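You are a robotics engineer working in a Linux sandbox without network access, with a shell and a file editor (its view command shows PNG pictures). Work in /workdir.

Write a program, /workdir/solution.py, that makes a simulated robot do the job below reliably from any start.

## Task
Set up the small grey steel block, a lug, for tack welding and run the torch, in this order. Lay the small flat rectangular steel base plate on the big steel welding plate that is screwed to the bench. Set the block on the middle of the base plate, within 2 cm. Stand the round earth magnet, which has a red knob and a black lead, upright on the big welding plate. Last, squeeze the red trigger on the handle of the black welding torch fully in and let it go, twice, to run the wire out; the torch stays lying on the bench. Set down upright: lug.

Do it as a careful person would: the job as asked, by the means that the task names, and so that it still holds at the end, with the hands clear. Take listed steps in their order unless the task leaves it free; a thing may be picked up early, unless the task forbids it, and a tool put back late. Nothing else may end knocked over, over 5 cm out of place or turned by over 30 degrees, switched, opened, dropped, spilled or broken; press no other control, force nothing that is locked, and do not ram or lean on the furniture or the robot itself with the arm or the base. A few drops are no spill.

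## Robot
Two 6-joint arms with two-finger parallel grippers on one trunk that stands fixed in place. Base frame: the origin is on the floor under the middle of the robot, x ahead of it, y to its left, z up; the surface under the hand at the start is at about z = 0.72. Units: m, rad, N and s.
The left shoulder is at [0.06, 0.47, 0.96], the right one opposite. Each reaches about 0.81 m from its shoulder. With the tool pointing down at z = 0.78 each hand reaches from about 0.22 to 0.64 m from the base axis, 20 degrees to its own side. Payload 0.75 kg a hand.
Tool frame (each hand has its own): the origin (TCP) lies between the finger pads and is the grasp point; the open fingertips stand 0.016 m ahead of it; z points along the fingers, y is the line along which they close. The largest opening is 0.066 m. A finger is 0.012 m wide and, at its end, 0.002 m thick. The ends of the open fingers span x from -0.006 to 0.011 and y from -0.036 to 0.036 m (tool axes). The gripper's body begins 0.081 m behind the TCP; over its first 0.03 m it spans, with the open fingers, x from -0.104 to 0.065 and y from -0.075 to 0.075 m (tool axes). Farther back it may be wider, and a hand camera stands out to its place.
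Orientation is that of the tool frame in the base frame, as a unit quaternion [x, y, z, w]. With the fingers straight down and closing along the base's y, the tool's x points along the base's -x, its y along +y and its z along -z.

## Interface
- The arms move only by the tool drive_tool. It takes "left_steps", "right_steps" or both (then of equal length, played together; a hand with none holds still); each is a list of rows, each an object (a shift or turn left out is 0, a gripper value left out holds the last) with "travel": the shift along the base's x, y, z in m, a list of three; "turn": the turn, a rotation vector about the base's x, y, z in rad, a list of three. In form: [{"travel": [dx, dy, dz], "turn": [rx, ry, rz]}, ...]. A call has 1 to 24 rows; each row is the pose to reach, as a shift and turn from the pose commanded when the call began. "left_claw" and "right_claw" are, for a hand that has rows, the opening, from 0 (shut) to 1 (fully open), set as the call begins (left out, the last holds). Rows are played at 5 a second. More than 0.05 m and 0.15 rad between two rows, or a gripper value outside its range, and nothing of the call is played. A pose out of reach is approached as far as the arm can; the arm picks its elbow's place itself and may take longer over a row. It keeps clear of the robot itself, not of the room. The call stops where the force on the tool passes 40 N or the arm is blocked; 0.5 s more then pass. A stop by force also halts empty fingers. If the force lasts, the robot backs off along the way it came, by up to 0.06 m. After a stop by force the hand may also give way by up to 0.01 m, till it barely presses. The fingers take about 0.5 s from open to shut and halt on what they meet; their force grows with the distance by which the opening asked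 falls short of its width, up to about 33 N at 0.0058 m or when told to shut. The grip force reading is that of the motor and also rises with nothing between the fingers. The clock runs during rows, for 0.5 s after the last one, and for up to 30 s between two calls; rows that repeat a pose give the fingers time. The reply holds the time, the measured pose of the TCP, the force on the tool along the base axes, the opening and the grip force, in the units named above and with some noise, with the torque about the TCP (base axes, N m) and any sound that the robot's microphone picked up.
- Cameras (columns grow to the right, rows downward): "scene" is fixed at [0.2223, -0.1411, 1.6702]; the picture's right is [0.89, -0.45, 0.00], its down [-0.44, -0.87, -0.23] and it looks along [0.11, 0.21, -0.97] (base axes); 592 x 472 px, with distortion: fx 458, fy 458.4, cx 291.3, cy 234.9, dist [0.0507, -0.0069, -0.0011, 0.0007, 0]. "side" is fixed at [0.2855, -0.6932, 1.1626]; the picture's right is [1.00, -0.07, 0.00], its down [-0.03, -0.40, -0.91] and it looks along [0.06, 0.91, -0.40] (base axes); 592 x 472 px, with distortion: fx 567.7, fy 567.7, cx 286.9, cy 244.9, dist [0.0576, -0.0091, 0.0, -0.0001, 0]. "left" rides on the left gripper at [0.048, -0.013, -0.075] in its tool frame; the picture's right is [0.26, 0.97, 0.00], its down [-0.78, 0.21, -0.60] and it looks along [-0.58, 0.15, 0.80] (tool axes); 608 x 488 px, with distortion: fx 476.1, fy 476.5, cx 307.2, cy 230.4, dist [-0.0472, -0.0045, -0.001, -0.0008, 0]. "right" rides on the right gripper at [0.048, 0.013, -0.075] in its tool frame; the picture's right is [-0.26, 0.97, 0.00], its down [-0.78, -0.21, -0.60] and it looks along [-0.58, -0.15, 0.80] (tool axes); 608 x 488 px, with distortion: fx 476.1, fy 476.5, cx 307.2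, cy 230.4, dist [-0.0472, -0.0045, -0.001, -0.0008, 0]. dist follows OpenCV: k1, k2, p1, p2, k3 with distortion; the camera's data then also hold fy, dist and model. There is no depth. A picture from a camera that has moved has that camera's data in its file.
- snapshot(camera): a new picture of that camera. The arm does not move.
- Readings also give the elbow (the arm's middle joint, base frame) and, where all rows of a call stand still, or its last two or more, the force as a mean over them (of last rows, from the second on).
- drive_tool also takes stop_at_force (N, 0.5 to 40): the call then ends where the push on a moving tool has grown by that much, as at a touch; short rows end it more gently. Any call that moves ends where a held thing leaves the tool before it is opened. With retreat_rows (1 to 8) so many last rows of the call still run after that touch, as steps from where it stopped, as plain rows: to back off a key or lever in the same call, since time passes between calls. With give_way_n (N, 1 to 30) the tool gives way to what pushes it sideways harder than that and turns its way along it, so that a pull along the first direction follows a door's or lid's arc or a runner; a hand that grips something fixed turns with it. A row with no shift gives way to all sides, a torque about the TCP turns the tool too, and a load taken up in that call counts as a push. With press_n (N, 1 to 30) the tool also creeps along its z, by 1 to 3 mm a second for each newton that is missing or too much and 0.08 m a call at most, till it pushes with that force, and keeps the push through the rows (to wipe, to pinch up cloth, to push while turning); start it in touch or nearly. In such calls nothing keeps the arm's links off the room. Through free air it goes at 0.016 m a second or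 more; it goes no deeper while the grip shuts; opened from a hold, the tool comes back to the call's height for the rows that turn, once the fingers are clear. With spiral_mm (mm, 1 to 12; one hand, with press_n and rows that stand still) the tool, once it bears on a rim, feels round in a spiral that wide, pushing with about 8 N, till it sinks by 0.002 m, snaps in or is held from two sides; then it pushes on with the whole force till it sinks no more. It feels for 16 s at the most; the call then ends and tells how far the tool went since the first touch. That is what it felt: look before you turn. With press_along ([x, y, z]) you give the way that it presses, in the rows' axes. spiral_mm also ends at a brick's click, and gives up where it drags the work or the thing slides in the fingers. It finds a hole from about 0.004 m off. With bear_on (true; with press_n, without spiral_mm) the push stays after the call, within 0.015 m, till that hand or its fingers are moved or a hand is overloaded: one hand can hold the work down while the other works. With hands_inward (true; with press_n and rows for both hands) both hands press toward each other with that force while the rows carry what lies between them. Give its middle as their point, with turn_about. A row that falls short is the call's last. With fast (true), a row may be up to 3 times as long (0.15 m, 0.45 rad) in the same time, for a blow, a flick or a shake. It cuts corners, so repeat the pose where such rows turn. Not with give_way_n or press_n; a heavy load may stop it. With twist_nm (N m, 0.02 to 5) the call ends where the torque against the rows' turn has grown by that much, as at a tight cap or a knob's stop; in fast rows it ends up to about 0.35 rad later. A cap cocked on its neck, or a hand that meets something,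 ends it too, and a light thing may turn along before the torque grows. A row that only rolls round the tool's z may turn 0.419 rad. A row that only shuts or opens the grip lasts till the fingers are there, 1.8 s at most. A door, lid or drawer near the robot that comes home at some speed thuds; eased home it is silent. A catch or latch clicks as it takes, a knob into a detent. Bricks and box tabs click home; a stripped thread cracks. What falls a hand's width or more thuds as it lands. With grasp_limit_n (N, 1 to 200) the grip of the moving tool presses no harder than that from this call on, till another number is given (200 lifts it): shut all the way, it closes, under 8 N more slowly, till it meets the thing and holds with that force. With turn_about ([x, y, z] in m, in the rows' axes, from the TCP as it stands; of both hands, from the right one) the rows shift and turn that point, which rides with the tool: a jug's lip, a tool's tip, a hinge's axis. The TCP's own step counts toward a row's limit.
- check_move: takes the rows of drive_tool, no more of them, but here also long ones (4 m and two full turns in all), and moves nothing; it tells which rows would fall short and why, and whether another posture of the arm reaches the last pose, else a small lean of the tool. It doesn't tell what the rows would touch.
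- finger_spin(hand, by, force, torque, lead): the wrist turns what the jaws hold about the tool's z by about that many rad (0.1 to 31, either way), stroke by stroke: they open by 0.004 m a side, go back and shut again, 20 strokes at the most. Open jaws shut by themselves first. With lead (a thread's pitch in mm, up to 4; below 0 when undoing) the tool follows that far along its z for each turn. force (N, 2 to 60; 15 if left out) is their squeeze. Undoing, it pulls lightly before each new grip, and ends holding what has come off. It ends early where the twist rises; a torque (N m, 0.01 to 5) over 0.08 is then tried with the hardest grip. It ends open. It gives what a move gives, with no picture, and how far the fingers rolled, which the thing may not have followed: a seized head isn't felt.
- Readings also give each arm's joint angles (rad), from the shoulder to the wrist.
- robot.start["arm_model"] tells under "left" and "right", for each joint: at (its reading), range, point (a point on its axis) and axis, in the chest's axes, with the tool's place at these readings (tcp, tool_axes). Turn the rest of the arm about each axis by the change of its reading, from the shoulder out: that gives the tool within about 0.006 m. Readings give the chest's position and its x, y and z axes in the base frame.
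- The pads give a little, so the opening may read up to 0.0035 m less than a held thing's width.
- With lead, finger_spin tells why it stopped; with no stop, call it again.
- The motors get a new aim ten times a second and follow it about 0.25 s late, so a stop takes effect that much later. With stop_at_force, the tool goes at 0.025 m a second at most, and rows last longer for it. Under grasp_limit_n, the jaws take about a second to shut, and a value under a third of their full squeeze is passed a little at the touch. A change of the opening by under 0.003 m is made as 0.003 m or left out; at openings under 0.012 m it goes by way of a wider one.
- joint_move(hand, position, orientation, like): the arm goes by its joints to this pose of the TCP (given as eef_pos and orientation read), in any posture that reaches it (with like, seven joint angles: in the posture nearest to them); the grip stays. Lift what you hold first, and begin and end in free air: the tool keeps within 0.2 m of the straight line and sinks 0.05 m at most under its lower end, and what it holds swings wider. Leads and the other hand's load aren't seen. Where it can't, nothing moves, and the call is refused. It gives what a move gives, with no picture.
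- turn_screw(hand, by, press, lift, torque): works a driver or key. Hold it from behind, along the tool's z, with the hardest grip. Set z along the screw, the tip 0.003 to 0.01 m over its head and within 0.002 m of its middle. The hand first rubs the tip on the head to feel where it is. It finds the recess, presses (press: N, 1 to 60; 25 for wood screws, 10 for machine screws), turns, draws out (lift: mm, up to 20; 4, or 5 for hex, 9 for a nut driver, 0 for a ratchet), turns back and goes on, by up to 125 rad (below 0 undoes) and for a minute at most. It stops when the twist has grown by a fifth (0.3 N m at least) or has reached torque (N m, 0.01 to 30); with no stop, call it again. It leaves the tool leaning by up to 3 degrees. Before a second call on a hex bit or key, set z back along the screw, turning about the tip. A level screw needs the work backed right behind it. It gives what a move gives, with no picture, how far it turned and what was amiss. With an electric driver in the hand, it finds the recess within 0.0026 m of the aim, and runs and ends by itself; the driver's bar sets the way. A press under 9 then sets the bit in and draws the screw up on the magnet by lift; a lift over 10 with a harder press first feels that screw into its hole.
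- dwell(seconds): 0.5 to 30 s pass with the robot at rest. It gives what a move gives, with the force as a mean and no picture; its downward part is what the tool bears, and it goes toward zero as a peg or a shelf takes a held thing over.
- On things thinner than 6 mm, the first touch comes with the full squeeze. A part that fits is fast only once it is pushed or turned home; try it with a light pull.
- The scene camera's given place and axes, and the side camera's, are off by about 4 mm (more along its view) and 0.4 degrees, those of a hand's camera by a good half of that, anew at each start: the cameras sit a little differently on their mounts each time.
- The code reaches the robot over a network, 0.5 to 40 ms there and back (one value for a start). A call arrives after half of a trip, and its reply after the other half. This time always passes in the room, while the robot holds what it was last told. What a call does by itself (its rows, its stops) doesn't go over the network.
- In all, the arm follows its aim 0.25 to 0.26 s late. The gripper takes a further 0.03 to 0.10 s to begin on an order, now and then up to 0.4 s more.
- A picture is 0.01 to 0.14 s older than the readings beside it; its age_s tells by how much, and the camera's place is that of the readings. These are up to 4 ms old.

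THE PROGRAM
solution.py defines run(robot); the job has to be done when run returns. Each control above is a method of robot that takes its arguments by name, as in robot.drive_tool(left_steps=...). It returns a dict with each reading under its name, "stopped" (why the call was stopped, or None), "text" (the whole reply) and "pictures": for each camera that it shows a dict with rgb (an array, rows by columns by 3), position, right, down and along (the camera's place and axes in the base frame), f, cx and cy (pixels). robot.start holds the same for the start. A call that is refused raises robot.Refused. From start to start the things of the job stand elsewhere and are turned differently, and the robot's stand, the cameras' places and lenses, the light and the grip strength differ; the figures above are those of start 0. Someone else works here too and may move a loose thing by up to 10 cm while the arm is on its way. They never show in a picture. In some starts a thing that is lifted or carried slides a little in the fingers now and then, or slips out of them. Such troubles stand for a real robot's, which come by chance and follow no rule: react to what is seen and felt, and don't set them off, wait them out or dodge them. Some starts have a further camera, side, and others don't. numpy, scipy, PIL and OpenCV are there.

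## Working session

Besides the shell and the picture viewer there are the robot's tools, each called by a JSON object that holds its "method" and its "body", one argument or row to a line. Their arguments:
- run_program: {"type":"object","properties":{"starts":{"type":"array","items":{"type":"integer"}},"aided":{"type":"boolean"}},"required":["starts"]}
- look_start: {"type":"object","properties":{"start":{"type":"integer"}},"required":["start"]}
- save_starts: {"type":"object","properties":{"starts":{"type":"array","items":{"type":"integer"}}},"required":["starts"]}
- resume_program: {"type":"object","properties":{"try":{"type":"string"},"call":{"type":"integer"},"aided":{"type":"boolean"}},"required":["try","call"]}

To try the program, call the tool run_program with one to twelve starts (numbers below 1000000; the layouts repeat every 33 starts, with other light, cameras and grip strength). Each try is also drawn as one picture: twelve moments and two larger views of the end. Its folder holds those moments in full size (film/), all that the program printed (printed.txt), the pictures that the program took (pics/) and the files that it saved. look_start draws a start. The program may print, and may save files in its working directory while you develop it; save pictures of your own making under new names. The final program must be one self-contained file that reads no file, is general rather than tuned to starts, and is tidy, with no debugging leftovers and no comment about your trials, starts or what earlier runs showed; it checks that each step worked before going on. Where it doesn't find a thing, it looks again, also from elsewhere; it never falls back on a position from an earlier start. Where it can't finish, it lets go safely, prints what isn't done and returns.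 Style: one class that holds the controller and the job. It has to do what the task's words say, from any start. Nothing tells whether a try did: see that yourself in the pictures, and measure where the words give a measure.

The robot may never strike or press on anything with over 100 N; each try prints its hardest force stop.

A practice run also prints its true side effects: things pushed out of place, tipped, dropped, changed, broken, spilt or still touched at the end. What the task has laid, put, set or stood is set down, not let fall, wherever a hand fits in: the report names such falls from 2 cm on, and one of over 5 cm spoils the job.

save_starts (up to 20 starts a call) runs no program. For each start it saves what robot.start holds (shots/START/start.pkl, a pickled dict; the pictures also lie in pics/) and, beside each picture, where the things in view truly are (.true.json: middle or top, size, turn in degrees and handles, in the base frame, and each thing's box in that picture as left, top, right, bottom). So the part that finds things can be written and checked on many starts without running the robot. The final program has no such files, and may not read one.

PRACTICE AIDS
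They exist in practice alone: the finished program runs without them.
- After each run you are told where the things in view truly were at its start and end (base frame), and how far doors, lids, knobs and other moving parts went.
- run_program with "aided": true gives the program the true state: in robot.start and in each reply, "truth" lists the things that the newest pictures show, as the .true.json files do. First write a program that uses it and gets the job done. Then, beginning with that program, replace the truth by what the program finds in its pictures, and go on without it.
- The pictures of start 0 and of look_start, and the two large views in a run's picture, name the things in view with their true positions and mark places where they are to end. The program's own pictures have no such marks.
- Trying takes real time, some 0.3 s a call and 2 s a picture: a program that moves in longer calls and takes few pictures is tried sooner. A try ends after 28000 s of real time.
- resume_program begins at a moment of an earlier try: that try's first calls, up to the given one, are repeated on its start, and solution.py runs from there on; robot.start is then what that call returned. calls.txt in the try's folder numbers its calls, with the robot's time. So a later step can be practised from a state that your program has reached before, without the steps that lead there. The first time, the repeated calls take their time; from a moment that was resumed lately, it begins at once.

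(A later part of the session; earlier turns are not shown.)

```bash
cd /workdir/dev; sed -n 320,600p p3.py; cat dbg0.py
```

```text
                    doubts = sum(np.linalg.norm(xy - thing.foot[:2]) < 0.02 for xy in doubted)
                    found.append((score - 0.1 * (size != kind) - 0.05 * min(doubts, 2), thing))
        return likeliest(found, 0.58 if kind == BASE_PLATE else 0.5)

    def fixed_view(self, camera):
        view = self.look(camera)
        hide(view, corners(*PLATFORM), 2)
        return view

    def further_views(self, near):
        """The side camera's view, then the hands' from over the bench, each with its spot."""
        if "side" in self.robot.start["pictures"]:
            yield self.fixed_view("side"), None
        for spot in nearest_first(LOOKOUTS, near):
            for hand in self.visits(spot, 0.28, 1):
                yield self.look(hand), spot

    def guesses(self, kind):
        """Places at which to look for a thing that the scene camera does not show."""
        last = self.last_seen.get(kind)
        near = last.foot if last else MIDDLE
        yield last
        if kind == LUG:
            for spot in nearest_first(to_base(self.plate, PLATE_SPOTS), near):
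                yield thing_at(spot, PLATE_Z, 0, LUG)
        for view, spot in self.further_views(near):
            yield self.identify(kind, view, spot)

    def locate(self, kind, scene):
        """Find a thing; a hand checks all but the scene camera's word, and a lug that may have fallen."""
        thing = self.identify(kind, scene)
        if thing and not (kind == LUG and self.failures):
            return thing
        for guess in filter(None, itertools.chain([thing], self.guesses(kind))):
            thing = self.inspect(guess)
            if thing:
                return thing
        raise Setback(f"the {NAMES[kind]} is nowhere to be seen")

    def survey(self):
        """Find the welding plate, once, and all things anew."""
        scene = self.fixed_view("scene")
        if self.plate is None:
            views = itertools.chain([(scene, None)], self.further_views(MIDDLE))
            self.plate = next(filter(None, (find_welding_plate(view) for view, _ in views)), None)
        if self.plate is None:
            raise Setback("the welding plate is nowhere to be seen")
        self.last_seen.update(self.things)
        self.things = {}
        for kind in NAMES:
            self.things[kind] = self.locate(kind, scene)

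    # ---- handling

    def approach(self, hand, thing, turn, lean, shift=np.zeros(3)):
        """Bring the open fingers just over a thing, by sight; returns the pose on it."""
        def grasp():
            return grasp_pose(thing.size, to_base(thing, shift), thing.yaw + turn, lean)

        self.attempt = hand, grasp()
        self.travel(hand, backed(grasp(), 0.085, 0.025))
        thing = self.expect(hand, thing, 0.045)
        clear = {BASE_PLATE: 0.016, MAGNET: 0.024}.get(thing.size, 0.03)
        self.arms[hand].at_work = True
        self.move(hand, backed(grasp(), clear + 0.012))
        for _ in range(4):
            thing = self.expect(hand, thing, 0.0)
            self.move(hand, backed(grasp(), clear), 0.003, stride=0.008)
            miss = (self.pose(hand) - grasp())[:3] @ tool_axes(grasp())
            if abs(miss[1]) < (0.0008 if thing.size == BASE_PLATE else 0.002):
                break
        if thing.size == MAGNET:
            # A round knob tells little of the hand's tilt, so it is sighted between the fingers too.
            self.move(hand, backed(grasp(), 0.004), 0.004, stride=0.005)
            thing = self.expect(hand, thing, 0.0)
        return grasp()

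    def pick(self, hand, thing, turn, lean):
        """Take hold of a thing, and check the grip by its width."""
        grasp = self.approach(hand, thing, turn, lean)
        if thing.size == BASE_PLATE:
            self.drive(hand, [raised(grasp, -0.003)], touching=True, stride=0.006)
        else:
            self.move(hand, grasp, 0.0035, stride=0.005)
        across = thing.size[1] if abs(np.cos(turn)) > 0.7 else thing.size[0]
        least, most = GRIP_WIDTHS.get(thing.size, (across - 0.0045, across + 0.002))
        if not least < self.set_fingers(hand, 0.0) < most:
            raise Setback(f"the fingers shut to {self.width(hand)} m")
        self.arms[hand].taken_at = self.pose(hand)

    def take_bearings(self, hand, place):
        """Look at the base plate from over the pose in which the lug is to be set on it.

        Returns that pose in the hand's own reckoning, with the hand's tilt and rise there.
        """
        arm, base = self.arms[hand], self.things[BASE_PLATE]
        self.attempt = hand, place
        for lean in (min(place[4], 0.2), place[4]):
            pose = backed(np.r_[place[:4], lean], 0.1, 0.04)
            if np.isfinite(awkwardness(hand, pose[None], self.obstacles())[0]):
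                break
        self.travel(hand, pose)
        seen = self.expect(hand, base, 0.04)
        return place + np.r_[seen.foot - base.foot, 0, 0], arm.tilt, arm.rise

    def transfer(self, kind, plan):
        """Take a thing, carry it low and set it down as planned."""
        thing, goal, hand, arm = self.things[kind], plan.goal, plan.hand, self.arms[plan.hand]
        start = grasp_pose(thing.size, thing.foot, thing.yaw + plan.turn, plan.lean)
        end = place = grasp_pose(goal.size, goal.foot, goal.yaw + plan.turn, plan.last_lean)
        underside = to_base(thing, top_face(thing.size) * [1, 1, 0])
        load = np.c_[(underside - start[:3]) @ tool_axes(start), np.zeros(4)]
        obstacles = higher_than(max(thing.foot[2], goal.foot[2]), self.obstacles(kind))
        up, across, _ = best_route(hand, start, end, obstacles, load)
        bearings = self.take_bearings(hand, end) if kind == LUG and on_steel(goal) else None

        self.pick(hand, thing, plan.turn, plan.lean)
        held, self.attempt = self.width(hand), None
        if kind == MAGNET:   # the soft joints give this far before they bear its weight
            self.drive(hand, [raised(arm.taken_at, 0.024)], stride=0.01)
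        self.move(hand, arm.taken_at + up - start, 0.008, stride=0.01)
        self.attempt = hand, end
        if bearings:
            place, arm.tilt, arm.rise = bearings
        if self.width(hand) > held - 0.005:
            self.drive(hand, [raised(place, across[2] - end[2])], stride=0.02)
            self.move(hand, raised(place, 0.026), 0.005)
        if self.width(hand) < held - 0.005:
            raise Setback(f"the {NAMES[kind]} has slipped from the fingers")
        self.touch_down(hand, place)
        self.things[kind] = goal
        self.let_go(hand)

    def slide_magnet(self, plan):
        """Slide the magnet along the welding plate, to which it clings too hard to be lifted."""
        thing, hand = self.things[MAGNET], plan.hand
        self.pick(hand, thing, plan.turn, plan.lean)
        self.arms[hand].taken_at = None
        shift = np.r_[plan.goal.foot - thing.foot, wrap(plan.goal.yaw - thing.yaw), 0]
        self.move(hand, self.pose(hand) + shift, 0.02, stride=0.006)
        self.drive(hand, [self.pose(hand) - 0.02 * shift / np.linalg.norm(shift[:2])], stride=0.006)
        self.let_go(hand)

    def drag(self, stages, onward):
        """Slide the base plate, with the fingertips on its top, to where it can be taken."""
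        thing, room = self.things[BASE_PLATE], self.room(BASE_PLATE)
        distance = np.linalg.norm(stages - thing.foot, axis=1)
        turn = round(thing.yaw / YAWS[1]) % len(YAWS)
        shift = stages[(np.minimum(onward[:, turn], 20) + 30 * distance).argmin()] - thing.foot
        ends = thing.foot + BASE_PLATE[2] * UP + [0 * shift, shift]
        costs = np.array([grasp_costs(hand, BASE_PLATE, ends, YAWS, room).sum(0) for hand in HANDS])
        if np.isinf(costs.min()):
            raise Setback("no hand can get at the base plate")
        hand, yaw, lean = np.unravel_index(costs.argmin(), costs.shape)
        hand, yaw, lean = HANDS[hand], YAWS[yaw], LEANS[lean]
        press = grasp_pose(BASE_PLATE, ends[0], yaw, lean)
        self.attempt = hand, press
        self.travel(hand, backed(press, 0.075, 0.02))
        thing = self.expect(hand, thing, 0.04)
        press = grasp_pose(BASE_PLATE, thing.foot + BASE_PLATE[2] * UP, yaw, lean)
        self.arms[hand].at_work = True
        self.move(hand, backed(press, 0.025))
        self.expect(hand, thing, 0.0)
        self.set_fingers(hand, 0.35)
        self.touch_down(hand, press)
        pushed = raised(self.aim(hand), -0.006)
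        self.drive(hand, [pushed, pushed + np.r_[shift, 0, 0]], touching=True, stride=0.008)
        self.move(hand, raised(self.pose(hand), 0.03))
        self.let_go(hand)

    # ---- the steps

    def stages(self, kind):
        """The free places on the bench from which a thing may be taken on, and their costs."""
        thing = self.things[kind]
        free = distance_to(self.obstacles(kind) + [extent(self.plate)], STAGES)
        stages = STAGES[free > thing.size[0] / 2 + 0.02]
        lead_in_way = (kind == MAGNET) & (to_local(self.plate, stages)[:, 1] < -0.11)
        return stages, 1.5 + 2 * np.linalg.norm(stages - thing.foot, axis=1) + 3 * lead_in_way

    def goals(self, kind):
        """The feet at which a thing may be set down, and how unwelcome each is."""
        if self.things[kind].size in LUG_FALLEN:
            return self.stages(kind)
        if kind == LUG:
            return to_base(self.things[BASE_PLATE], [[0, 0, BASE_PLATE[2]]]), np.zeros(1)
        if kind == BASE_PLATE:
            spots = corners(np.linspace(-0.11, 0.04, 6), np.linspace(-0.07, 0.05, 5), (0.012,))
            prices = 4 * np.abs(spots[:, 0] + 0.08) + 3 * spots[:, 1]
        else:
            spots = corners(np.linspace(-0.09, 0.12, 8), np.linspace(-0.1, 0.08, 7), (0.012,))
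            prices = 4 * (0.12 - spots[:, 0]) + 3 * (spots[:, 0] < 0.02)
        feet = to_base(self.plate, spots)
        if on_steel(self.things[kind]):
            prices = 20 * np.linalg.norm(feet - self.things[kind].foot, axis=1)
        free = distance_to(self.obstacles(kind), feet) > 0.07
        return feet[free], prices[free]

    def bring(self, kind):
        """Move a thing to its place, or to a stage on the bench from which it can get there."""
        thing, room = self.things[kind], self.room(kind)
        erect = thing.size in LUG_FALLEN
        feet, prices = self.goals(kind)
        prices = np.tile(prices[:, None], len(YAWS))
        plan = best_transfer(thing, feet, prices, room, erect)
        if kind == MAGNET and on_steel(thing) and np.isfinite(plan.cost):
            self.slide_magnet(plan)
            return
        if plan.cost > 3:
            stages, detour = self.stages(kind)
            onward = onward_costs(thing.size, stages, feet, prices, room, erect) + detour[:, None]
            plan = min(plan, best_transfer(thing, stages, onward, room), key=lambda p: p.cost)
        if np.isfinite(plan.cost):
            self.transfer(kind, plan)
        elif kind == BASE_PLATE:
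            self.drag(stages, onward)
        else:
            raise Setback(f"no hand can get at the {NAMES[kind]}")

    def run_wire(self):
        """Squeeze the trigger against the handle until it has been fully in twice."""
        torch, room = self.things[TORCH_HANDLE], self.room(TORCH_HANDLE)
        shifts = corners((0, -0.015, 0.015), (0, -0.007), (0,))
        costs = np.array([grasp_costs(hand, TORCH_HANDLE, to_base(torch, shifts),
                                      torch.yaw + YAWS[::18], room) for hand in HANDS])
        costs += 30 * np.abs(shifts).sum(1)[:, None, None]
        if np.isinf(costs.min()):
            raise Setback("no hand can get at the trigger")
        hand, shift, turn, lean = np.unravel_index(costs.argmin(), costs.shape)
        hand = HANDS[hand]
        self.move(hand, self.approach(hand, torch, turn * np.pi, LEANS[lean], shifts[shift]),
                  0.002, stride=0.008)
        while self.squeezes < 2:
            width = self.set_fingers(hand, 0.0)
            if "click" not in str(self.reading.get("heard")) and not 0.031 < width < 0.0395:
                raise Setback(f"the trigger did not go in; the fingers shut to {width} m")
            self.squeezes += 1
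            self.set_fingers(hand, 1.0)
        self.let_go(hand)

    def is_done(self, kind):
        """Whether this thing's step holds; one that held before is judged less strictly."""
        thing, slack = self.things[kind], 0.007 * (kind in self.done)
        if kind == TORCH_HANDLE:
            return self.squeezes >= 2
        if kind == LUG:
            off_middle = np.linalg.norm((thing.foot - self.things[BASE_PLATE].foot)[:2])
            return thing.size == LUG and on_steel(thing) and off_middle < 0.012 + slack
        return np.all(np.abs(to_local(self.plate, thing.foot)[:2] + 0.01) - slack < [0.15, 0.11])

    def work(self):
        """Look, do the first step that does not hold yet, and so on until all of them hold."""
        for count in range(ROUNDS + 3):
            try:
                self.withdraw()
                if len(self.done) == len(STEPS) or count >= ROUNDS:
                    break
                self.attempt = None
                self.survey()
                self.done = {kind for kind in STEPS if self.is_done(kind)}
                kind = next((kind for kind in STEPS if kind not in self.done), None)
                if kind == TORCH_HANDLE:
                    self.run_wire()
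                elif kind is not None:
                    self.bring(kind)
            except Setback as setback:
                print(f"Setback: {setback}.")
                self.failures.append(self.attempt or (None, np.zeros(5)))
        left = [step for kind, step in STEPS.items() if kind not in self.done]
        print(f"Not done: {'; '.join(left)}." if left else "The job is done.")


def run(robot):
    Job(robot).work()


import pickle, time, traceback, builtins
TR=open('trace.txt','w')
def print(*a,**k):
    builtins.print(*a,file=TR,flush=True)
    if not str(a[0]).startswith(('  ','SURVEY','PLAN','Setback','DRAG')): builtins.print(*[str(x)[-300:] for x in a])
np.set_printoptions(suppress=True, precision=1, linewidth=200)
LOG=[]; JL=[]
TN={BASE_PLATE:'steel base plate',LUG:'steel lug',MAGNET:'earth magnet',TORCH_HANDLE:'torch trigger'}
def fmt(t): return f'({t.foot[0]*1000:.1f},{t.foot[1]*1000:.1f},{t.foot[2]*1000:.0f}) {np.degrees(t.yaw):.1f}'
def fp(p): return f'({p[0]*1000:.1f},{p[1]*1000:.1f},{p[2]*1000:.1f}) {np.degrees(p[3]):.1f} {np.degrees(p[4]):.1f}'
def pack(view): return SimpleNamespace(**{**vars(view),'rgb':view.rgb.astype(np.uint8),'usable':view.usable.copy()})
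class Spy:
    def __init__(s,robot): s.r=robot; s.start=robot.start; s.Refused=robot.Refused; s.T={}; s.n=0; s.up(robot.start)
    def up(s,r):
        t=r.get('truth')
        if t:
            for x in (t['things'] if isinstance(t,dict) else t): s.T[x['name']]=x
        return r
    def __getattr__(s,k):
        def f(**kw):
            s.n+=1
            return s.up(getattr(s.r,k)(**kw))
        return f
_fit=fit_thing
def fit_thing(view,thing,pivot,spread,reaches,*a,**k):
    r=_fit(view,thing,pivot,spread,reaches,*a,**k); LAST['fit']=r
    return r
LAST={}
class Dbg(Job):
    def truth(self,kind):
        t=self.robot.T[TN[kind]]; c=np.array(t['centre'])
        if kind==TORCH_HANDLE:
            y=np.arctan2(t['axis'][1],t['axis'][0])-np.pi/2
            return thing_at(c+about(2,y)@[0,.016,0],BENCH_Z,y,kind)
        return thing_at(c,t['foot_top_z'][0],np.radians(t['yaw']),kind)
    def drive(self,hand,stops,**k):
        a=self.arms[hand]
        try: super().drive(hand,stops,**k)
        finally:
            e=self.pose(hand)-stops[-1]
            print(f"  #{self.robot.n} t{self.reading['clock']} {hand[0]} to {fp(stops[-1])} err {e[:3]*1000} {np.degrees(wrap(e[3:]))} F{np.round(self.reading[hand+'_contact_force'])} w{self.width(hand)*1000:.1f}",'touch' if k.get('touching') else round(a.stickiness*1000))
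    def set_fingers(self,hand,o,*a,**k):
        w=super().set_fingers(hand,o,*a,**k); print(f"  #{self.robot.n} fingers {o} w {w*1000:.1f} grip {self.reading[hand+'_grip_force']} at {fp(self.pose(hand))}",self.reading.get('heard')); return w
    def look(self,camera):
        v=super().look(camera)
        LOG.append(dict(n=self.robot.n,cam=camera,view=pack(v),T=dict(self.robot.T),things=dict(self.things),plate=self.plate,pose=self.true_pose(camera) if camera in HANDS else None))
        return v
    def sight(self,hand,thing,radius):
        LAST['fit']=None; r=super().sight(hand,thing,radius)
        LOG[-1].update(thing=thing,radius=radius); f=LAST['fit']; a=self.arms[hand]
        print(f"  #{self.robot.n} sight {thing.size} {fmt(thing)} ->",r and f"{fmt(r)} {r.size if r.size!=thing.size else ''}",f and f"share {f[3]:.2f}",f"tilt {np.degrees(Rotation.from_matrix(a.tilt).as_rotvec())} rise {a.rise*1000:.1f} mount {a.mount_share:.2f}")
        return r
    def identify(self,kind,view,spot=None):
        r=super().identify(kind,view,spot); c=sorted(LAST['found'],key=lambda x:-x[0])
        b=[x for x in c if np.linalg.norm(x[1].foot-c[0][1].foot)>.03]
        print(f"SURVEY #{self.robot.n} {TN[kind]} {'' if spot is None else spot[:2]*1000}",r and fmt(r),f"{c[0][0] if c else 0:.2f}/{b[0][0] if b else 0:.2f}",b and fmt(b[0][1]))
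        return r
    def inspect(self,t):
        r=super().inspect(t); b=self.things.get(BASE_PLATE); print('SURVEY inspect',fmt(t),r and (fmt(r),r.size,b and to_local(b,r.foot)[:2]*1000)); return r
    def transfer(self,kind,plan):
        print(f"PLAN {TN[kind]} {plan.hand} cost {plan.cost:.1f} turn {np.degrees(plan.turn):.0f} lean {np.degrees(plan.lean):.0f} goal {fmt(plan.goal)}")
        super().transfer(kind,plan)
    def drag(self,*a):
        print('DRAG'); super().drag(*a)
_lik=likeliest
def likeliest(found,least):
    LAST['found']=found; return _lik(found,least)
def run(robot):
    t0=time.time(); J=Dbg(Spy(robot))
    try: J.work()
    except Exception: print(traceback.format_exc())
    pickle.dump(LOG,open('log.pkl','wb')); print('real',round(time.time()-t0),'calls',J.robot.n,'clock',J.reading['clock'])
```

```bash
cd /workdir/dev; cat p1.py p1b.py p2.py p3.py dbg0.py > ../solution.py; python -c "import ast;ast.parse(open('../solution.py').read())"; nproc
```

```text
2
```

{"method": "run_program", "body": {
  "starts": [0,15,12,28,21,11]
}}

```text
start 0: the program ran to its end; ended at 648 s after 208 calls; force stops 4, the hardest at 40 N; side effects: none; picture: runs/016_start0/film.png
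truly, at the start (base frame, m): steel base plate middle [0.292, 0.04, 0.724], turned 98.0 degrees; welding plate top [0.55, 0.24, 0.732], turned -90.0 degrees; steel lug middle [0.308, 0.267, 0.735], turned 147.0 degrees; steel base plate top top [0.292, 0.04, 0.728], turned 98.0 degrees; earth magnet middle [0.577, -0.094, 0.743], turned 29.0 degrees; torch trigger middle [0.444, -0.207, 0.735], slid to -0.0 (shut 0.0, open 0.005); welding torch middle [0.435, -0.186, 0.735], turned -90.0 degrees; drive wheel middle [0.65, -0.165, 0.85], turned to 0.0 degrees (shut 0.0, open 360.0); bench grinder start button middle [0.572, -0.249, 0.765], slid to -0.0 (shut 0.0, open 0.005); pliers middle [0.552, 0.477, 0.728], turned 5.0 degrees; earth lead middle [0.565, -0.267, 0.736]; bench grinder stop button middle [0.572, -0.293, 0.765], slid to -0.0 (shut 0.0, open 0.005); wire brush middle [0.535, 0.565, 0.74], turned 0.0 degrees
truly, at the end (base frame, m): steel base plate middle [0.494, 0.317, 0.736], turned 102.0 degrees; welding plate top [0.55, 0.24, 0.732], turned -90.0 degrees; steel lug middle [0.493, 0.317, 0.755], turned 152.0 degrees; steel base plate top top [0.494, 0.317, 0.74], turned 102.0 degrees; earth magnet middle [0.484, 0.11, 0.755], turned 82.0 degrees; torch trigger middle [0.44, -0.206, 0.735], slid to -0.0 (shut 0.0, open 0.005)
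truly, parts that move: torch trigger slides from 0 (shut) to 5 (open) mm: -0 at the start, -0 to 5.1 on the way, -0 at the end; drive wheel turns from 0 (shut) to 360 (open) degrees: 0 at the start, 0 to 0 on the way, 0 at the end; bench grinder start button slides from 0 (shut) to 5 (open) mm: -0 at the start, -0 to -0 on the way, -0 at the end; bench grinder stop button slides from 0 (shut) to 5 (open) mm: -0 at the start, -0 to -0 on the way, -0 at the end
The job is done.
real 655 calls 208 clock 648.3

start 15: the program ran to its end; ended at 1054 s after 343 calls; force stops 4, the hardest at 40 N; side effects: none; picture: runs/016_start15/film.png
truly, at the start (base frame, m): steel base plate middle [0.262, 0.166, 0.724], turned 80.0 degrees; welding plate top [0.55, 0.29, 0.732], turned -90.0 degrees; steel lug middle [0.353, 0.365, 0.735], turned -87.0 degrees; steel base plate top top [0.262, 0.166, 0.728], turned 80.0 degrees; earth magnet middle [0.558, -0.035, 0.743], turned 30.0 degrees; torch trigger middle [0.444, -0.156, 0.735], slid to -0.0 (shut 0.0, open 0.005); welding torch middle [0.435, -0.136, 0.735], turned -90.0 degrees; pliers middle [0.552, 0.527, 0.728], turned 5.0 degrees; bench grinder start button middle [0.572, -0.199, 0.765], slid to -0.0 (shut 0.0, open 0.005); earth lead middle [0.554, -0.214, 0.733]; drive wheel middle [0.65, -0.115, 0.85], turned to 0.0 degrees (shut 0.0, open 360.0); bench grinder stop button middle [0.572, -0.243, 0.765], slid to -0.0 (shut 0.0, open 0.005); wire brush middle [0.535, 0.615, 0.74], turned 0.0 degrees
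truly, at the end (base frame, m): steel base plate middle [0.481, 0.363, 0.736], turned 81.0 degrees; welding plate top [0.55, 0.29, 0.732], turned -90.0 degrees; steel lug middle [0.482, 0.367, 0.755], turned -89.0 degrees; steel base plate top top [0.481, 0.363, 0.74], turned 81.0 degrees; earth magnet middle [0.448, 0.166, 0.755], turned 119.0 degrees; torch trigger middle [0.437, -0.156, 0.735], slid to -0.0 (shut 0.0, open 0.005)
truly, parts that move: torch trigger slides from 0 (shut) to 5 (open) mm: -0 at the start, -0 to 5 on the way, -0 at the end; bench grinder start button slides from 0 (shut) to 5 (open) mm: -0 at the start, -0 to -0 on the way, -0 at the end; drive wheel turns from 0 (shut) to 360 (open) degrees: 0 at the start, 0 to 0 on the way, 0 at the end; bench grinder stop button slides from 0 (shut) to 5 (open) mm: -0 at the start, -0 to -0 on the way, -0 at the end; bench scale tare button slides from 0 (shut) to 2 (open) mm: -0 at the start, -0 to -0 on the way, -0 at the end; welder power switch turns from 0 (shut) to 90 (open) degrees: 90 at the start, 90 to 90 on the way, 90 at the end; current dial turns from -60 (shut) to 60 (open) degrees: 0 at the start, 0 to 0 on the way, 0 at the end; trigger mode switch turns from 0 (shut) to 90 (open) degrees: 0 at the start, 0 to 0 on the way, 0 at the end
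The job is done.
real 1100 calls 343 clock 1054.0

start 12: the program ran to its end; ended at 531 s after 160 calls; force stops 0; side effects: none; picture: runs/016_start12/film.png
truly, at the start (base frame, m): steel base plate middle [0.417, -0.311, 0.724], turned 9.0 degrees; welding plate top [0.7, -0.361, 0.732], turned -135.0 degrees; steel lug middle [0.417, -0.1, 0.735], turned 157.0 degrees; steel base plate top top [0.417, -0.311, 0.728], turned 9.0 degrees; earth magnet middle [0.483, -0.552, 0.743], turned 61.0 degrees; torch trigger middle [0.309, -0.601, 0.735], slid to -0.0 (shut 0.0, open 0.005); welding torch middle [0.318, -0.581, 0.735], turned -135.0 degrees; earth lead middle [0.326, -0.675, 0.753]; drive wheel middle [0.484, -0.718, 0.85], turned to 0.0 degrees (shut 0.0, open 360.0); bench grinder start button middle [0.37, -0.722, 0.765], slid to -0.0 (shut 0.0, open 0.005)
truly, at the end (base frame, m): steel base plate middle [0.631, -0.356, 0.736], turned 10.0 degrees; welding plate top [0.7, -0.361, 0.732], turned -135.0 degrees; steel lug middle [0.636, -0.356, 0.755], turned 169.0 degrees; steel base plate top top [0.631, -0.356, 0.74], turned 10.0 degrees; earth magnet middle [0.634, -0.47, 0.755], turned 112.0 degrees; torch trigger middle [0.308, -0.601, 0.735], slid to -0.0 (shut 0.0, open 0.005)
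truly, parts that move: torch trigger slides from 0 (shut) to 5 (open) mm: -0 at the start, -0 to 5.1 on the way, -0 at the end; drive wheel turns from 0 (shut) to 360 (open) degrees: 0 at the start, 0 to 0 on the way, 0 at the end; bench grinder start button slides from 0 (shut) to 5 (open) mm: -0 at the start, -0 to -0 on the way, -0 at the end; bench grinder stop button slides from 0 (shut) to 5 (open) mm: -0 at the start, -0 to -0 on the way, -0 at the end; welder power switch turns from 0 (shut) to 90 (open) degrees: 90 at the start, 90 to 90 on the way, 90 at the end; current dial turns from -60 (shut) to 60 (open) degrees: 0 at the start, 0 to 0 on the way, 0 at the end; trigger mode switch turns from 0 (shut) to 90 (open) degrees: 0 at the start, 0 to 0 on the way, 0 at the end
The job is done.
real 498 calls 160 clock 530.7

start 28: the program ran to its end; ended at 722 s after 224 calls; force stops 0; side effects: none; picture: runs/016_start28/film.png
truly, at the start (base frame, m): steel base plate middle [0.286, -0.085, 0.724], turned -112.0 degrees; welding plate top [0.629, -0.219, 0.732], turned -135.0 degrees; steel lug middle [0.54, -0.001, 0.735], turned -25.0 degrees; steel base plate top top [0.286, -0.085, 0.728], turned -112.0 degrees; earth magnet middle [0.431, -0.443, 0.743], turned -178.0 degrees; torch trigger middle [0.239, -0.46, 0.735], slid to -0.0 (shut 0.0, open 0.005); drive wheel middle [0.414, -0.576, 0.85], turned to 0.0 degrees (shut 0.0, open 360.0); welding torch middle [0.247, -0.439, 0.735], turned -135.0 degrees; bench grinder start button middle [0.299, -0.581, 0.765], slid to -0.0 (shut 0.0, open 0.005); bench grinder stop button middle [0.268, -0.612, 0.765], slid to -0.0 (shut 0.0, open 0.005); earth lead middle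 [0.222, -0.622, 0.727]
truly, at the end (base frame, m): steel base plate middle [0.559, -0.205, 0.736], turned -140.0 degrees; welding plate top [0.629, -0.219, 0.732], turned -135.0 degrees; steel lug middle [0.557, -0.197, 0.755], turned -19.0 degrees; steel base plate top top [0.559, -0.205, 0.74], turned -140.0 degrees; earth magnet middle [0.565, -0.327, 0.755], turned -121.0 degrees; torch trigger middle [0.242, -0.462, 0.735], slid to -0.0 (shut 0.0, open 0.005); welding torch middle [0.252, -0.442, 0.735], turned -137.0 degrees
truly, parts that move: torch trigger slides from 0 (shut) to 5 (open) mm: -0 at the start, -0 to -0 on the way, -0 at the end; drive wheel turns from 0 (shut) to 360 (open) degrees: 0 at the start, 0 to 0 on the way, 0 at the end; bench grinder start button slides from 0 (shut) to 5 (open) mm: -0 at the start, -0 to -0 on the way, -0 at the end; bench grinder stop button slides from 0 (shut) to 5 (open) mm: -0 at the start, -0 to -0 on the way, -0 at the end; bench scale tare button slides from 0 (shut) to 2 (open) mm: -0 at the start, -0 to -0 on the way, -0 at the end
Not done: squeezing the torch's trigger twice.
real 732 calls 224 clock 721.8

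start 21: the program ran to its end; ended at 392 s after 139 calls; force stops 1, the hardest at 40 N; side effects: none; picture: runs/016_start21/film.png
truly, at the start (base frame, m): steel base plate middle [0.24, 0.15, 0.724], turned 18.0 degrees; welding plate top [0.55, 0.29, 0.732], turned -90.0 degrees; steel lug middle [0.337, 0.284, 0.735], turned 69.0 degrees; steel base plate top top [0.24, 0.15, 0.728], turned 18.0 degrees; earth magnet middle [0.55, 0.046, 0.743], turned -10.0 degrees; torch trigger middle [0.444, -0.156, 0.735], slid to -0.0 (shut 0.0, open 0.005); pliers middle [0.552, 0.527, 0.728], turned 5.0 degrees; welding torch middle [0.435, -0.136, 0.735], turned -90.0 degrees; drive wheel middle [0.65, -0.115, 0.85], turned to 0.0 degrees (shut 0.0, open 360.0); bench grinder start button middle [0.572, -0.199, 0.765], slid to -0.0 (shut 0.0, open 0.005); wire brush middle [0.535, 0.615, 0.74], turned 0.0 degrees; angle iron offcut middle [0.775, 0.2, 0.735], turned -96.0 degrees; bench grinder stop button middle [0.572, -0.243, 0.765], slid to -0.0 (shut 0.0, open 0.005)
truly, at the end (base frame, m): steel base plate middle [0.484, 0.362, 0.736], turned 38.0 degrees; welding plate top [0.55, 0.29, 0.732], turned -90.0 degrees; steel lug middle [0.483, 0.362, 0.755], turned 67.0 degrees; steel base plate top top [0.484, 0.362, 0.74], turned 38.0 degrees; earth magnet middle [0.553, 0.159, 0.755], turned -22.0 degrees; torch trigger middle [0.44, -0.156, 0.735], slid to -0.0 (shut 0.0, open 0.005)
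truly, parts that move: torch trigger slides from 0 (shut) to 5 (open) mm: -0 at the start, -0 to 5 on the way, -0 at the end; drive wheel turns from 0 (shut) to 360 (open) degrees: 0 at the start, 0 to 0 on the way, 0 at the end; bench grinder start button slides from 0 (shut) to 5 (open) mm: -0 at the start, -0 to -0 on the way, -0 at the end; bench grinder stop button slides from 0 (shut) to 5 (open) mm: -0 at the start, -0 to -0 on the way, -0 at the end; welder power switch turns from 0 (shut) to 90 (open) degrees: 90 at the start, 90 to 90 on the way, 90 at the end; current dial turns from -60 (shut) to 60 (open) degrees: 0 at the start, 0 to 0 on the way, 0 at the end
The job is done.
real 399 calls 139 clock 391.7

start 11: the program ran to its end; ended at 892 s after 263 calls; force stops 0; side effects: none; picture: runs/016_start11/film.png
truly, at the start (base frame, m): steel base plate middle [0.227, -0.076, 0.724], turned -101.0 degrees; welding plate top [0.6, 0.19, 0.732], turned -90.0 degrees; steel lug middle [0.357, 0.133, 0.735], turned -167.0 degrees; steel base plate top top [0.227, -0.076, 0.728], turned -101.0 degrees; earth magnet middle [0.585, -0.049, 0.743], turned 135.0 degrees; torch trigger middle [0.494, -0.257, 0.735], slid to -0.0 (shut 0.0, open 0.005); welding torch middle [0.485, -0.236, 0.735], turned -90.0 degrees; bench grinder start button middle [0.622, -0.299, 0.765], slid to -0.0 (shut 0.0, open 0.005); earth lead middle [0.577, -0.339, 0.728]; drive wheel middle [0.7, -0.215, 0.85], turned to 0.0 degrees (shut 0.0, open 360.0); bench grinder stop button middle [0.622, -0.343, 0.765], slid to -0.0 (shut 0.0, open 0.005); pliers middle [0.602, 0.427, 0.728], turned 5.0 degrees
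truly, at the end (base frame, m): steel base plate middle [0.537, 0.262, 0.736], turned -78.0 degrees; welding plate top [0.6, 0.19, 0.732], turned -90.0 degrees; steel lug middle [0.54, 0.268, 0.755], turned -167.0 degrees; steel base plate top top [0.537, 0.262, 0.74], turned -78.0 degrees; earth magnet middle [0.507, 0.049, 0.755], turned 176.0 degrees; torch trigger middle [0.491, -0.256, 0.735], slid to -0.0 (shut 0.0, open 0.005)
truly, parts that move: torch trigger slides from 0 (shut) to 5 (open) mm: -0 at the start, -0 to 5.1 on the way, -0 at the end; bench grinder start button slides from 0 (shut) to 5 (open) mm: -0 at the start, -0 to -0 on the way, -0 at the end; drive wheel turns from 0 (shut) to 360 (open) degrees: 0 at the start, 0 to 0 on the way, 0 at the end; bench grinder stop button slides from 0 (shut) to 5 (open) mm: -0 at the start, -0 to -0 on the way, -0 at the end; bench scale tare button slides from 0 (shut) to 2 (open) mm: -0 at the start, -0 to -0 on the way, -0 at the end
The job is done.
real 746 calls 263 clock 892.2
```

```bash
cd /workdir/dev; for s in 28 0 15; do echo "=== $s"; python tr.py 016_start$s | cut -c1-170; done
```

```text
=== 28
PLAN steel base plate right cost 1.6 turn 0 lean 10 goal (556,-207,732) 40.0
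PLAN steel lug right cost 5.4 turn 270 lean 40 goal (565,-198,740) -200.0
PLAN earth magnet right cost 0.3 turn 90 lean -10 goal (564,-327,732) 60.0
    SURVEY inspect (561,-193,740) -198.8 ('(565,-194,740) -199.1', (0.04, 0.02, 0.03), array([4, 5.5])) Setback: no hand can get at the trigger.
    SURVEY inspect (565,-194,740) -199.1 ('(562,-194,740) -199.2', (0.04, 0.02, 0.03), array([3, 7.5])) Setback: no hand can get at the trigger.
    SURVEY inspect (562,-194,740) -199.2 ('(563,-194,740) -198.8', (0.04, 0.02, 0.03), array([4, 7.1])) Setback: no hand can get at the trigger.
    SURVEY inspect (563,-194,740) -198.8 ('(560,-192,740) -199.4', (0.04, 0.02, 0.03), array([3, 7.8])) Setback: no hand can get at the trigger.
    SURVEY inspect (560,-192,740) -199.4 ('(560,-192,740) -199.4', (0.04, 0.02, 0.03), array([3, 7.5])) Setback: no hand can get at the trigger.
    SURVEY inspect (560,-192,740) -199.4 ('(563,-194,740) -198.5', (0.04, 0.02, 0.03), array([4, 7.4])) Setback: no hand can get at the trigger.
    SURVEY inspect (563,-194,740) -198.5 ('(562,-195,740) -199.3', (0.04, 0.02, 0.03), array([3, 7.4])) Setback: no hand can get at the trigger.
    SURVEY inspect (562,-195,740) -199.3 ('(563,-195,740) -198.9', (0.04, 0.02, 0.03), array([3, 6.9])) Setback: no hand can get at the trigger.
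    SURVEY inspect (563,-195,740) -198.9 ('(565,-193,740) -197.2', (0.04, 0.02, 0.03), array([5, 6.5])) Setback: no hand can get at the trigger.
    SURVEY inspect (565,-193,740) -197.2 ('(562,-193,740) -199.1', (0.04, 0.02, 0.03), array([4, 6.2])) Setback: no hand can get at the trigger.
    SURVEY inspect (562,-193,740) -199.1 ('(563,-195,740) -197.5', (0.04, 0.02, 0.03), array([3, 7.1])) Setback: no hand can get at the trigger.
    SURVEY inspect (563,-195,740) -197.5 ('(564,-193,740) -197.9', (0.04, 0.02, 0.03), array([4, 6.7])) Setback: no hand can get at the trigger.
    SURVEY inspect (564,-193,740) -197.9 ('(564,-192,740) -198.3', (0.04, 0.02, 0.03), array([3, 7.8])) Setback: no hand can get at the trigger.
    SURVEY inspect (564,-192,740) -198.3 ('(563,-194,740) -198.5', (0.04, 0.02, 0.03), array([4, 7.6])) Setback: no hand can get at the trigger.
    SURVEY inspect (563,-194,740) -198.5 ('(562,-194,740) -198.6', (0.04, 0.02, 0.03), array([3, 7.9])) Setback: no hand can get at the trigger.
    SURVEY inspect (562,-194,740) -198.6 ('(564,-192,740) -198.6', (0.04, 0.02, 0.03), array([4, 7.4])) Setback: no hand can get at the trigger.
    SURVEY inspect (564,-192,740) -198.6 ('(563,-191,740) -199.0', (0.04, 0.02, 0.03), array([3, 7. ])) Setback: no hand can get at the trigger.
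=== 0
PLAN steel base plate left cost -0.2 turn 180 lean 0 goal (492,315,732) 100.0
PLAN steel lug left cost 0.1 turn 180 lean 0 goal (495,324,740) 150.0
PLAN earth magnet right cost 10.4 turn 350 lean 50 goal (461,115,732) -310.0
    82 r 461,115,801 40,50 d3,-8,-14 F-12,-24,10 e0.72 w31 !! row 13 the force on the t
    83 r 561,-94,786 -10,50 d-78,165,-7 F1,2,0 e0.81 w27 !! row 18 the force on the t
    114 l 489,110,773 -50,20 d-13,-51,0 F0,-1,-2 e1.12 w31 !! row 23 the force on the t
    144 l 484,113,771 160,-20 d-16,-33,0 F-3,4,-1 e1.21 w31 !! row 16 the force on the t
=== 15
DRAG
PLAN steel base plate left cost 0.1 turn 0 lean 0 goal (481,359,732) 80.0
    27 l 288,160,733 79,0 d1,0,4 F-10,16,17 e1.76 w66 T !! row 1 the force on the t
PLAN steel base plate left cost 0.1 turn 180 lean 0 goal (481,359,732) 80.0
PLAN steel lug left cost 0.6 turn 270 lean -10 goal (474,365,740) -270.0
PLAN earth magnet left cost 5.9 turn 300 lean 50 goal (512,160,732) -10.0
    105 l 502,34,803 -60,50 d43,-77,-36 F-19,14,3 e0.73 w31 !! row 6 the force on the t
PLAN earth magnet left cost 6.1 turn 300 lean 50 goal (512,160,732) -10.0
    144 l 503,34,803 -60,50 d44,-76,-37 F-18,14,4 e0.73 w32 !! row 7 the force on the t
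PLAN earth magnet left cost 6.7 turn 300 lean 50 goal (512,160,732) -10.0
    183 l 508,30,804 -60,50 d44,-79,-32 F-20,17,3 e0.65 w32 !! row 7 the force on the t
PLAN earth magnet right cost 10.9 turn 0 lean 50 goal (310,10,720) 100.0
PLAN earth magnet left cost 0.1 turn 90 lean -10 goal (452,159,732) 0.0
    266 l 452,164,798 90,-10 d-2,3,-7 F4,-4,4 e1.34 w31 Setback: something is in the way of the left hand.
PLAN earth magnet left cost 0.1 turn 300 lean 10 goal (452,159,732) 0.0
```

```bash
cd /workdir/dev; cat tr.py; cat t40.py; grep -n "SURVEY" ../runs/016_start28/trace.txt | head -40 | cut -c1-200
```

```text
"""python tr.py RUN from to : compact trace"""
import re,glob,sys
exec(''.join(open('/workdir/dev/'+f).read() for f in ('p1.py','p1b.py','p2.py')))
f=sorted(glob.glob(f'/workdir/runs/{sys.argv[1]}*/trace.txt'),key=len)[0]; L=open(f).read().split('\n')
def short(l):
    m=re.match(r'  #(\d+) t([\d.]+) (\w) to \(([^)]*)\) (\S+) (\S+) err \[([^]]*)\] \[([^]]*)\] F\[([^]]*)\] w(\S+) (.*)',l)
    if m:
        h='left' if m[3]=='l' else 'right'; g=np.r_[np.array(eval(m[4]))/1000,np.radians([float(m[5]),float(m[6])])]; e=np.array(m[7].split(),float)
        p=g+np.r_[e/1000,np.radians(np.array(m[8].split(),float))]; q=joint_angles(h,p[:3],tool_axes(p)); I=lambda v:','.join(f'{x:.0f}' for x in v)
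        return f"{m[1]} {m[3]} {I(g[:3]*1000)} {I(np.degrees(g[3:]))} d{I(e)} F{I(np.array(m[9].split(),float))} e{q[2]:.2f} w{float(m[10]):.0f}"+(' T' if 'touch' in m[11] else '')
    l=re.sub(r'Setback: the \w+ hand stopped in (row \d+) \(\w+ hand\): (.{18}).*',r'!! \1 \2',l)
    l=re.sub(r'sight \([^)]*\)','sight',l); l=re.sub(r'(\d)\.\d(?=[,)])',r'\1',l); l=re.sub(r' mount.*| None$','',l)
    return re.sub(r' +',' ',l).strip()[:130]
if len(sys.argv)==2:
    n=0
    for i,l in enumerate(L):
        if l.startswith(('PLAN','DRAG')): print(short(l))
        elif l.startswith('Setback'): print('   ',short(L[i-1]),short(l))
else:
    n=0
    for l in L:
        m=re.search(r'#(\d+)',l); n=int(m[1]) if m else n
        if int(sys.argv[2])<=n<=int(sys.argv[3]) and (len(sys.argv)>4 or not l.startswith('SURVEY')): print(short(l))
"""offline: survey + plans on saved starts, with a fake robot"""
import sys,time
from multiprocessing import Pool
from common import start,STARTS
exec(''.join(open(f).read() for f in ('p1.py','p1b.py','p2.py','p3.py')))
cv2.setNumThreads(1)
TN={TORCH_HANDLE:'torch trigger',MAGNET:'earth magnet',BASE_PLATE:'steel base plate',LUG:'steel lug'}
def truth(T,kind):
    t=T[TN[kind]]; c=np.array(t['centre'])
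    if kind==TORCH_HANDLE:
        y=np.arctan2(t['axis'][1],t['axis'][0])-np.pi/2
        return thing_at(c+about(2,y)@[0,.016,0],BENCH_Z,y,kind)
    return thing_at(c,t['foot_top_z'][0],np.radians(t['yaw']),kind)
def el(h,t,plan):
    p=grasp_pose(t.size,t.foot,t.yaw+plan.turn,plan.lean); return joint_angles(h,p[:3],tool_axes(p))[2]
def one(i):
    s,T=start(i); J=Job(SimpleNamespace(start=s)); v=make_view(s['pictures']['scene']); t0=time.time()
    hide(v,corners(*PLATFORM),2)
    for h in HANDS:
        p=np.array(s[h+'_eef_pos']); e=np.array(s[h+'_elbow']); ax=Rotation.from_quat(s[h+'_orientation']).as_matrix(); w=p-ax[:,2]*.2
        cube=corners((-1,1),(-1,1),(-1,1))
        for a,b,r in ((SHOULDER[h],e,.035),(e,w,.03),(w,p-ax[:,2]*.12,.035)): hide(v,np.vstack([a+cube*r,b+cube*r]),1)
        hide(v,p+corners((-.12,.07),(-.03,.03),(-.14,-.07))@ax.T,1); hide(v,p+corners((-.025,.025),(-.075,.075),(-.11,-.03))@ax.T,1); hide(v,p+corners((-.01,.01),(-.04,.04),(-.03,.016))@ax.T,1)
    J.plate=None; out=f'{i:3d} '
    if J.plate is None:
        y=np.radians(T['welding plate']['yaw']); J.plate=thing_at(np.array(T['welding plate']['top'])+about(2,y)@[.01,.01,0],BENCH_Z,y,WELDING_PLATE)
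    for k in NAMES:
        continue
        out+=f'{np.linalg.norm(J.things[k].foot-t.foot)*1000:3.0f}' if k in J.things else '  -'
    out+=f' {time.time()-t0:.0f}s'
    for k in NAMES: J.things[k]=truth(T,k)
    def tr(kind,plan):
        nonlocal out
        th=J.things[kind]; a=grasp_pose(th.size,th.foot,th.yaw+plan.turn,plan.lean); b=grasp_pose(plan.goal.size,plan.goal.foot,plan.goal.yaw+plan.turn,plan.last_lean)
        ld=np.c_[(to_base(th,top_face(th.size)*[1,1,0])-a[:3])@tool_axes(a),np.zeros(4)]; ob=higher_than(max(th.foot[2],plan.goal.foot[2]),J.obstacles(kind)); r=best_route(plan.hand,a,b,ob,ld)
        P=path_through(plan.hand,[a,*r],.01); bad=np.isinf(awkwardness(plan.hand,P,ob)).sum()
        out+=f' | {NAMES[kind][:3]} {plan.hand[0]} u{(r[0]-a)[2]*1000:.0f} b{np.linalg.norm((r[0]-a)[:2])*100:.0f} d{(r[1]-b)[2]*1000:.0f}'+' BAD'*bool(bad); J.things[kind]=plan.goal; return
        out+=f' | {NAMES[kind][:3]} {plan.hand[0]} {plan.cost:.1f} {np.degrees(plan.lean):.0f} e{el(plan.hand,J.things[kind],plan):.2f},{el(plan.hand,plan.goal,plan):.2f}'+('' if on_steel(plan.goal) else '*'); J.things[kind]=plan.goal
    def dr(stages,onward):
        nonlocal out
        out+=' | drag'; th=J.things[BASE_PLATE]; turn=round(th.yaw/YAWS[1])%36
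        th.foot=stages[(np.minimum(onward[:,turn],20)+30*np.linalg.norm(stages-th.foot,axis=1)).argmin()].copy()
    J.transfer=tr; J.drag=dr
    for k in (BASE_PLATE,LUG,MAGNET):
        for _ in range(3):
            if J.is_done(k): break
            try: J.bring(k)
            except Setback as e: out+=f' | {e}'; break
    def ap(hand,t,turn,lean,shift):
        nonlocal out
        raise Setback('')
    J.approach=ap
    try: J.run_wire()
    except Setback as e: out+=str(e)
    return out
if __name__=='__main__':
    with Pool(2) as P: print('\n'.join(P.map(one,range(33),1)))
3:SURVEY #7 torch trigger  (258.5,-470.3,720) 224.7 1.07/-0.50 (233.2,-444.7,720) 44.7
4:SURVEY #7 earth magnet  (442.0,-437.8,720) 0.0 0.97/0.00 []
5:SURVEY #7 steel base plate  (291.4,-83.1,720) 67.5 0.98/0.56 (608.7,-420.2,732) 75.0
6:SURVEY #7 steel lug  (545.5,1.4,720) 150.0 0.93/0.00 []
28:SURVEY #34 torch trigger  (258.9,-469.3,720) 225.5 1.09/-0.46 (233.2,-444.1,720) 45.5
29:SURVEY #34 earth magnet  (441.9,-438.5,720) 0.0 0.97/0.00 []
30:SURVEY #34 steel base plate  (565.0,-198.8,732) 37.5 0.89/0.52 (597.0,-411.0,732) 0.0
31:SURVEY #34 steel lug  (543.8,2.4,720) 150.0 0.89/0.25 (386.4,-425.8,720) 120.0
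53:SURVEY #70 torch trigger  (260.1,-468.2,720) 226.0 1.13/-0.44 (234.2,-443.2,720) 46.0
54:SURVEY #70 earth magnet  (441.9,-438.5,720) 0.0 0.97/0.00 []
55:SURVEY #70 steel base plate  (562.6,-200.6,732) 37.5 0.89/0.57 (596.3,-419.9,732) 75.0
56:SURVEY #70 steel lug  None 0.00/0.00 []
60:SURVEY inspect (565.0,-198.8,740) -200.0 ('(561.7,-193.4,740) -198.8', (0.04, 0.02, 0.03), array([3.7, 6.2]))
83:SURVEY #99 torch trigger  (262.1,-472.2,720) 222.5 1.13/0.13 (554.1,-318.3,732) 81.1
84:SURVEY #99 earth magnet  (572.4,-318.9,732) 0.0 0.93/0.00 []
85:SURVEY #99 steel base plate  (566.4,-201.5,732) 45.0 0.86/0.60 (600.7,-420.2,732) 82.5
86:SURVEY #99 steel lug  None 0.00/0.00 []
90:SURVEY inspect (561.7,-193.4,740) -198.8 ('(565.9,-194.2,740) -199.1', (0.04, 0.02, 0.03), array([4.9, 5.5]))
93:SURVEY #106 torch trigger  (261.0,-473.2,720) 222.5 1.08/0.14 (554.1,-318.3,732) 81.1
94:SURVEY #106 earth magnet  (572.4,-318.9,732) 0.0 0.93/0.00 []
95:SURVEY #106 steel base plate  (564.4,-203.0,732) 37.5 0.92/0.58 (607.4,-409.5,732) 15.0
96:SURVEY #106 steel lug  None 0.29/0.26 (421.7,-415.7,720) 105.0
100:SURVEY inspect (565.9,-194.2,740) -199.1 ('(562.9,-194.8,740) -199.2', (0.04, 0.02, 0.03), array([3.8, 7.5]))
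103:SURVEY #114 torch trigger  (263.3,-471.0,720) 223.1 1.13/0.12 (554.1,-318.2,732) 81.1
104:SURVEY #114 earth magnet  (572.5,-318.8,732) 0.0 0.93/0.00 []
105:SURVEY #114 steel base plate  (564.4,-203.0,732) 37.5 0.94/0.60 (594.0,-417.0,732) 90.0
106:SURVEY #114 steel lug  None 0.16/0.00 []
110:SURVEY inspect (562.9,-194.8,740) -199.2 ('(563.7,-194.7,740) -198.8', (0.04, 0.02, 0.03), array([4.5, 7.1]))
113:SURVEY #123 torch trigger  (262.7,-471.4,720) 223.1 1.15/0.11 (554.1,-318.3,732) 81.1
114:SURVEY #123 earth magnet  (572.4,-318.9,732) 0.0 0.93/0.00 []
115:SURVEY #123 steel base plate  (562.6,-200.6,732) 37.5 0.90/0.58 (598.5,-413.8,732) 82.5
116:SURVEY #123 steel lug  None 0.26/0.00 []
120:SURVEY inspect (563.7,-194.7,740) -198.8 ('(560.9,-192.2,740) -199.4', (0.04, 0.02, 0.03), array([3.8, 7.8]))
123:SURVEY #130 torch trigger  (263.3,-471.4,720) 222.0 1.13/0.14 (554.1,-318.2,732) 81.1
124:SURVEY #130 earth magnet  (572.5,-318.8,732) 0.0 0.93/0.00 []
125:SURVEY #130 steel base plate  (562.6,-200.6,732) 37.5 0.94/0.59 (601.1,-417.2,732) 82.5
126:SURVEY #130 steel lug  None 0.26/0.00 []
130:SURVEY inspect (560.9,-192.2,740) -199.4 ('(560.7,-192.7,740) -199.4', (0.04, 0.02, 0.03), array([3.3, 7.5]))
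133:SURVEY #138 torch trigger  (262.7,-471.5,720) 223.1 1.15/0.11 (554.1,-318.3,732) 81.1
134:SURVEY #138 earth magnet  (572.4,-318.9,732) 0.0 0.93/0.00 []
```

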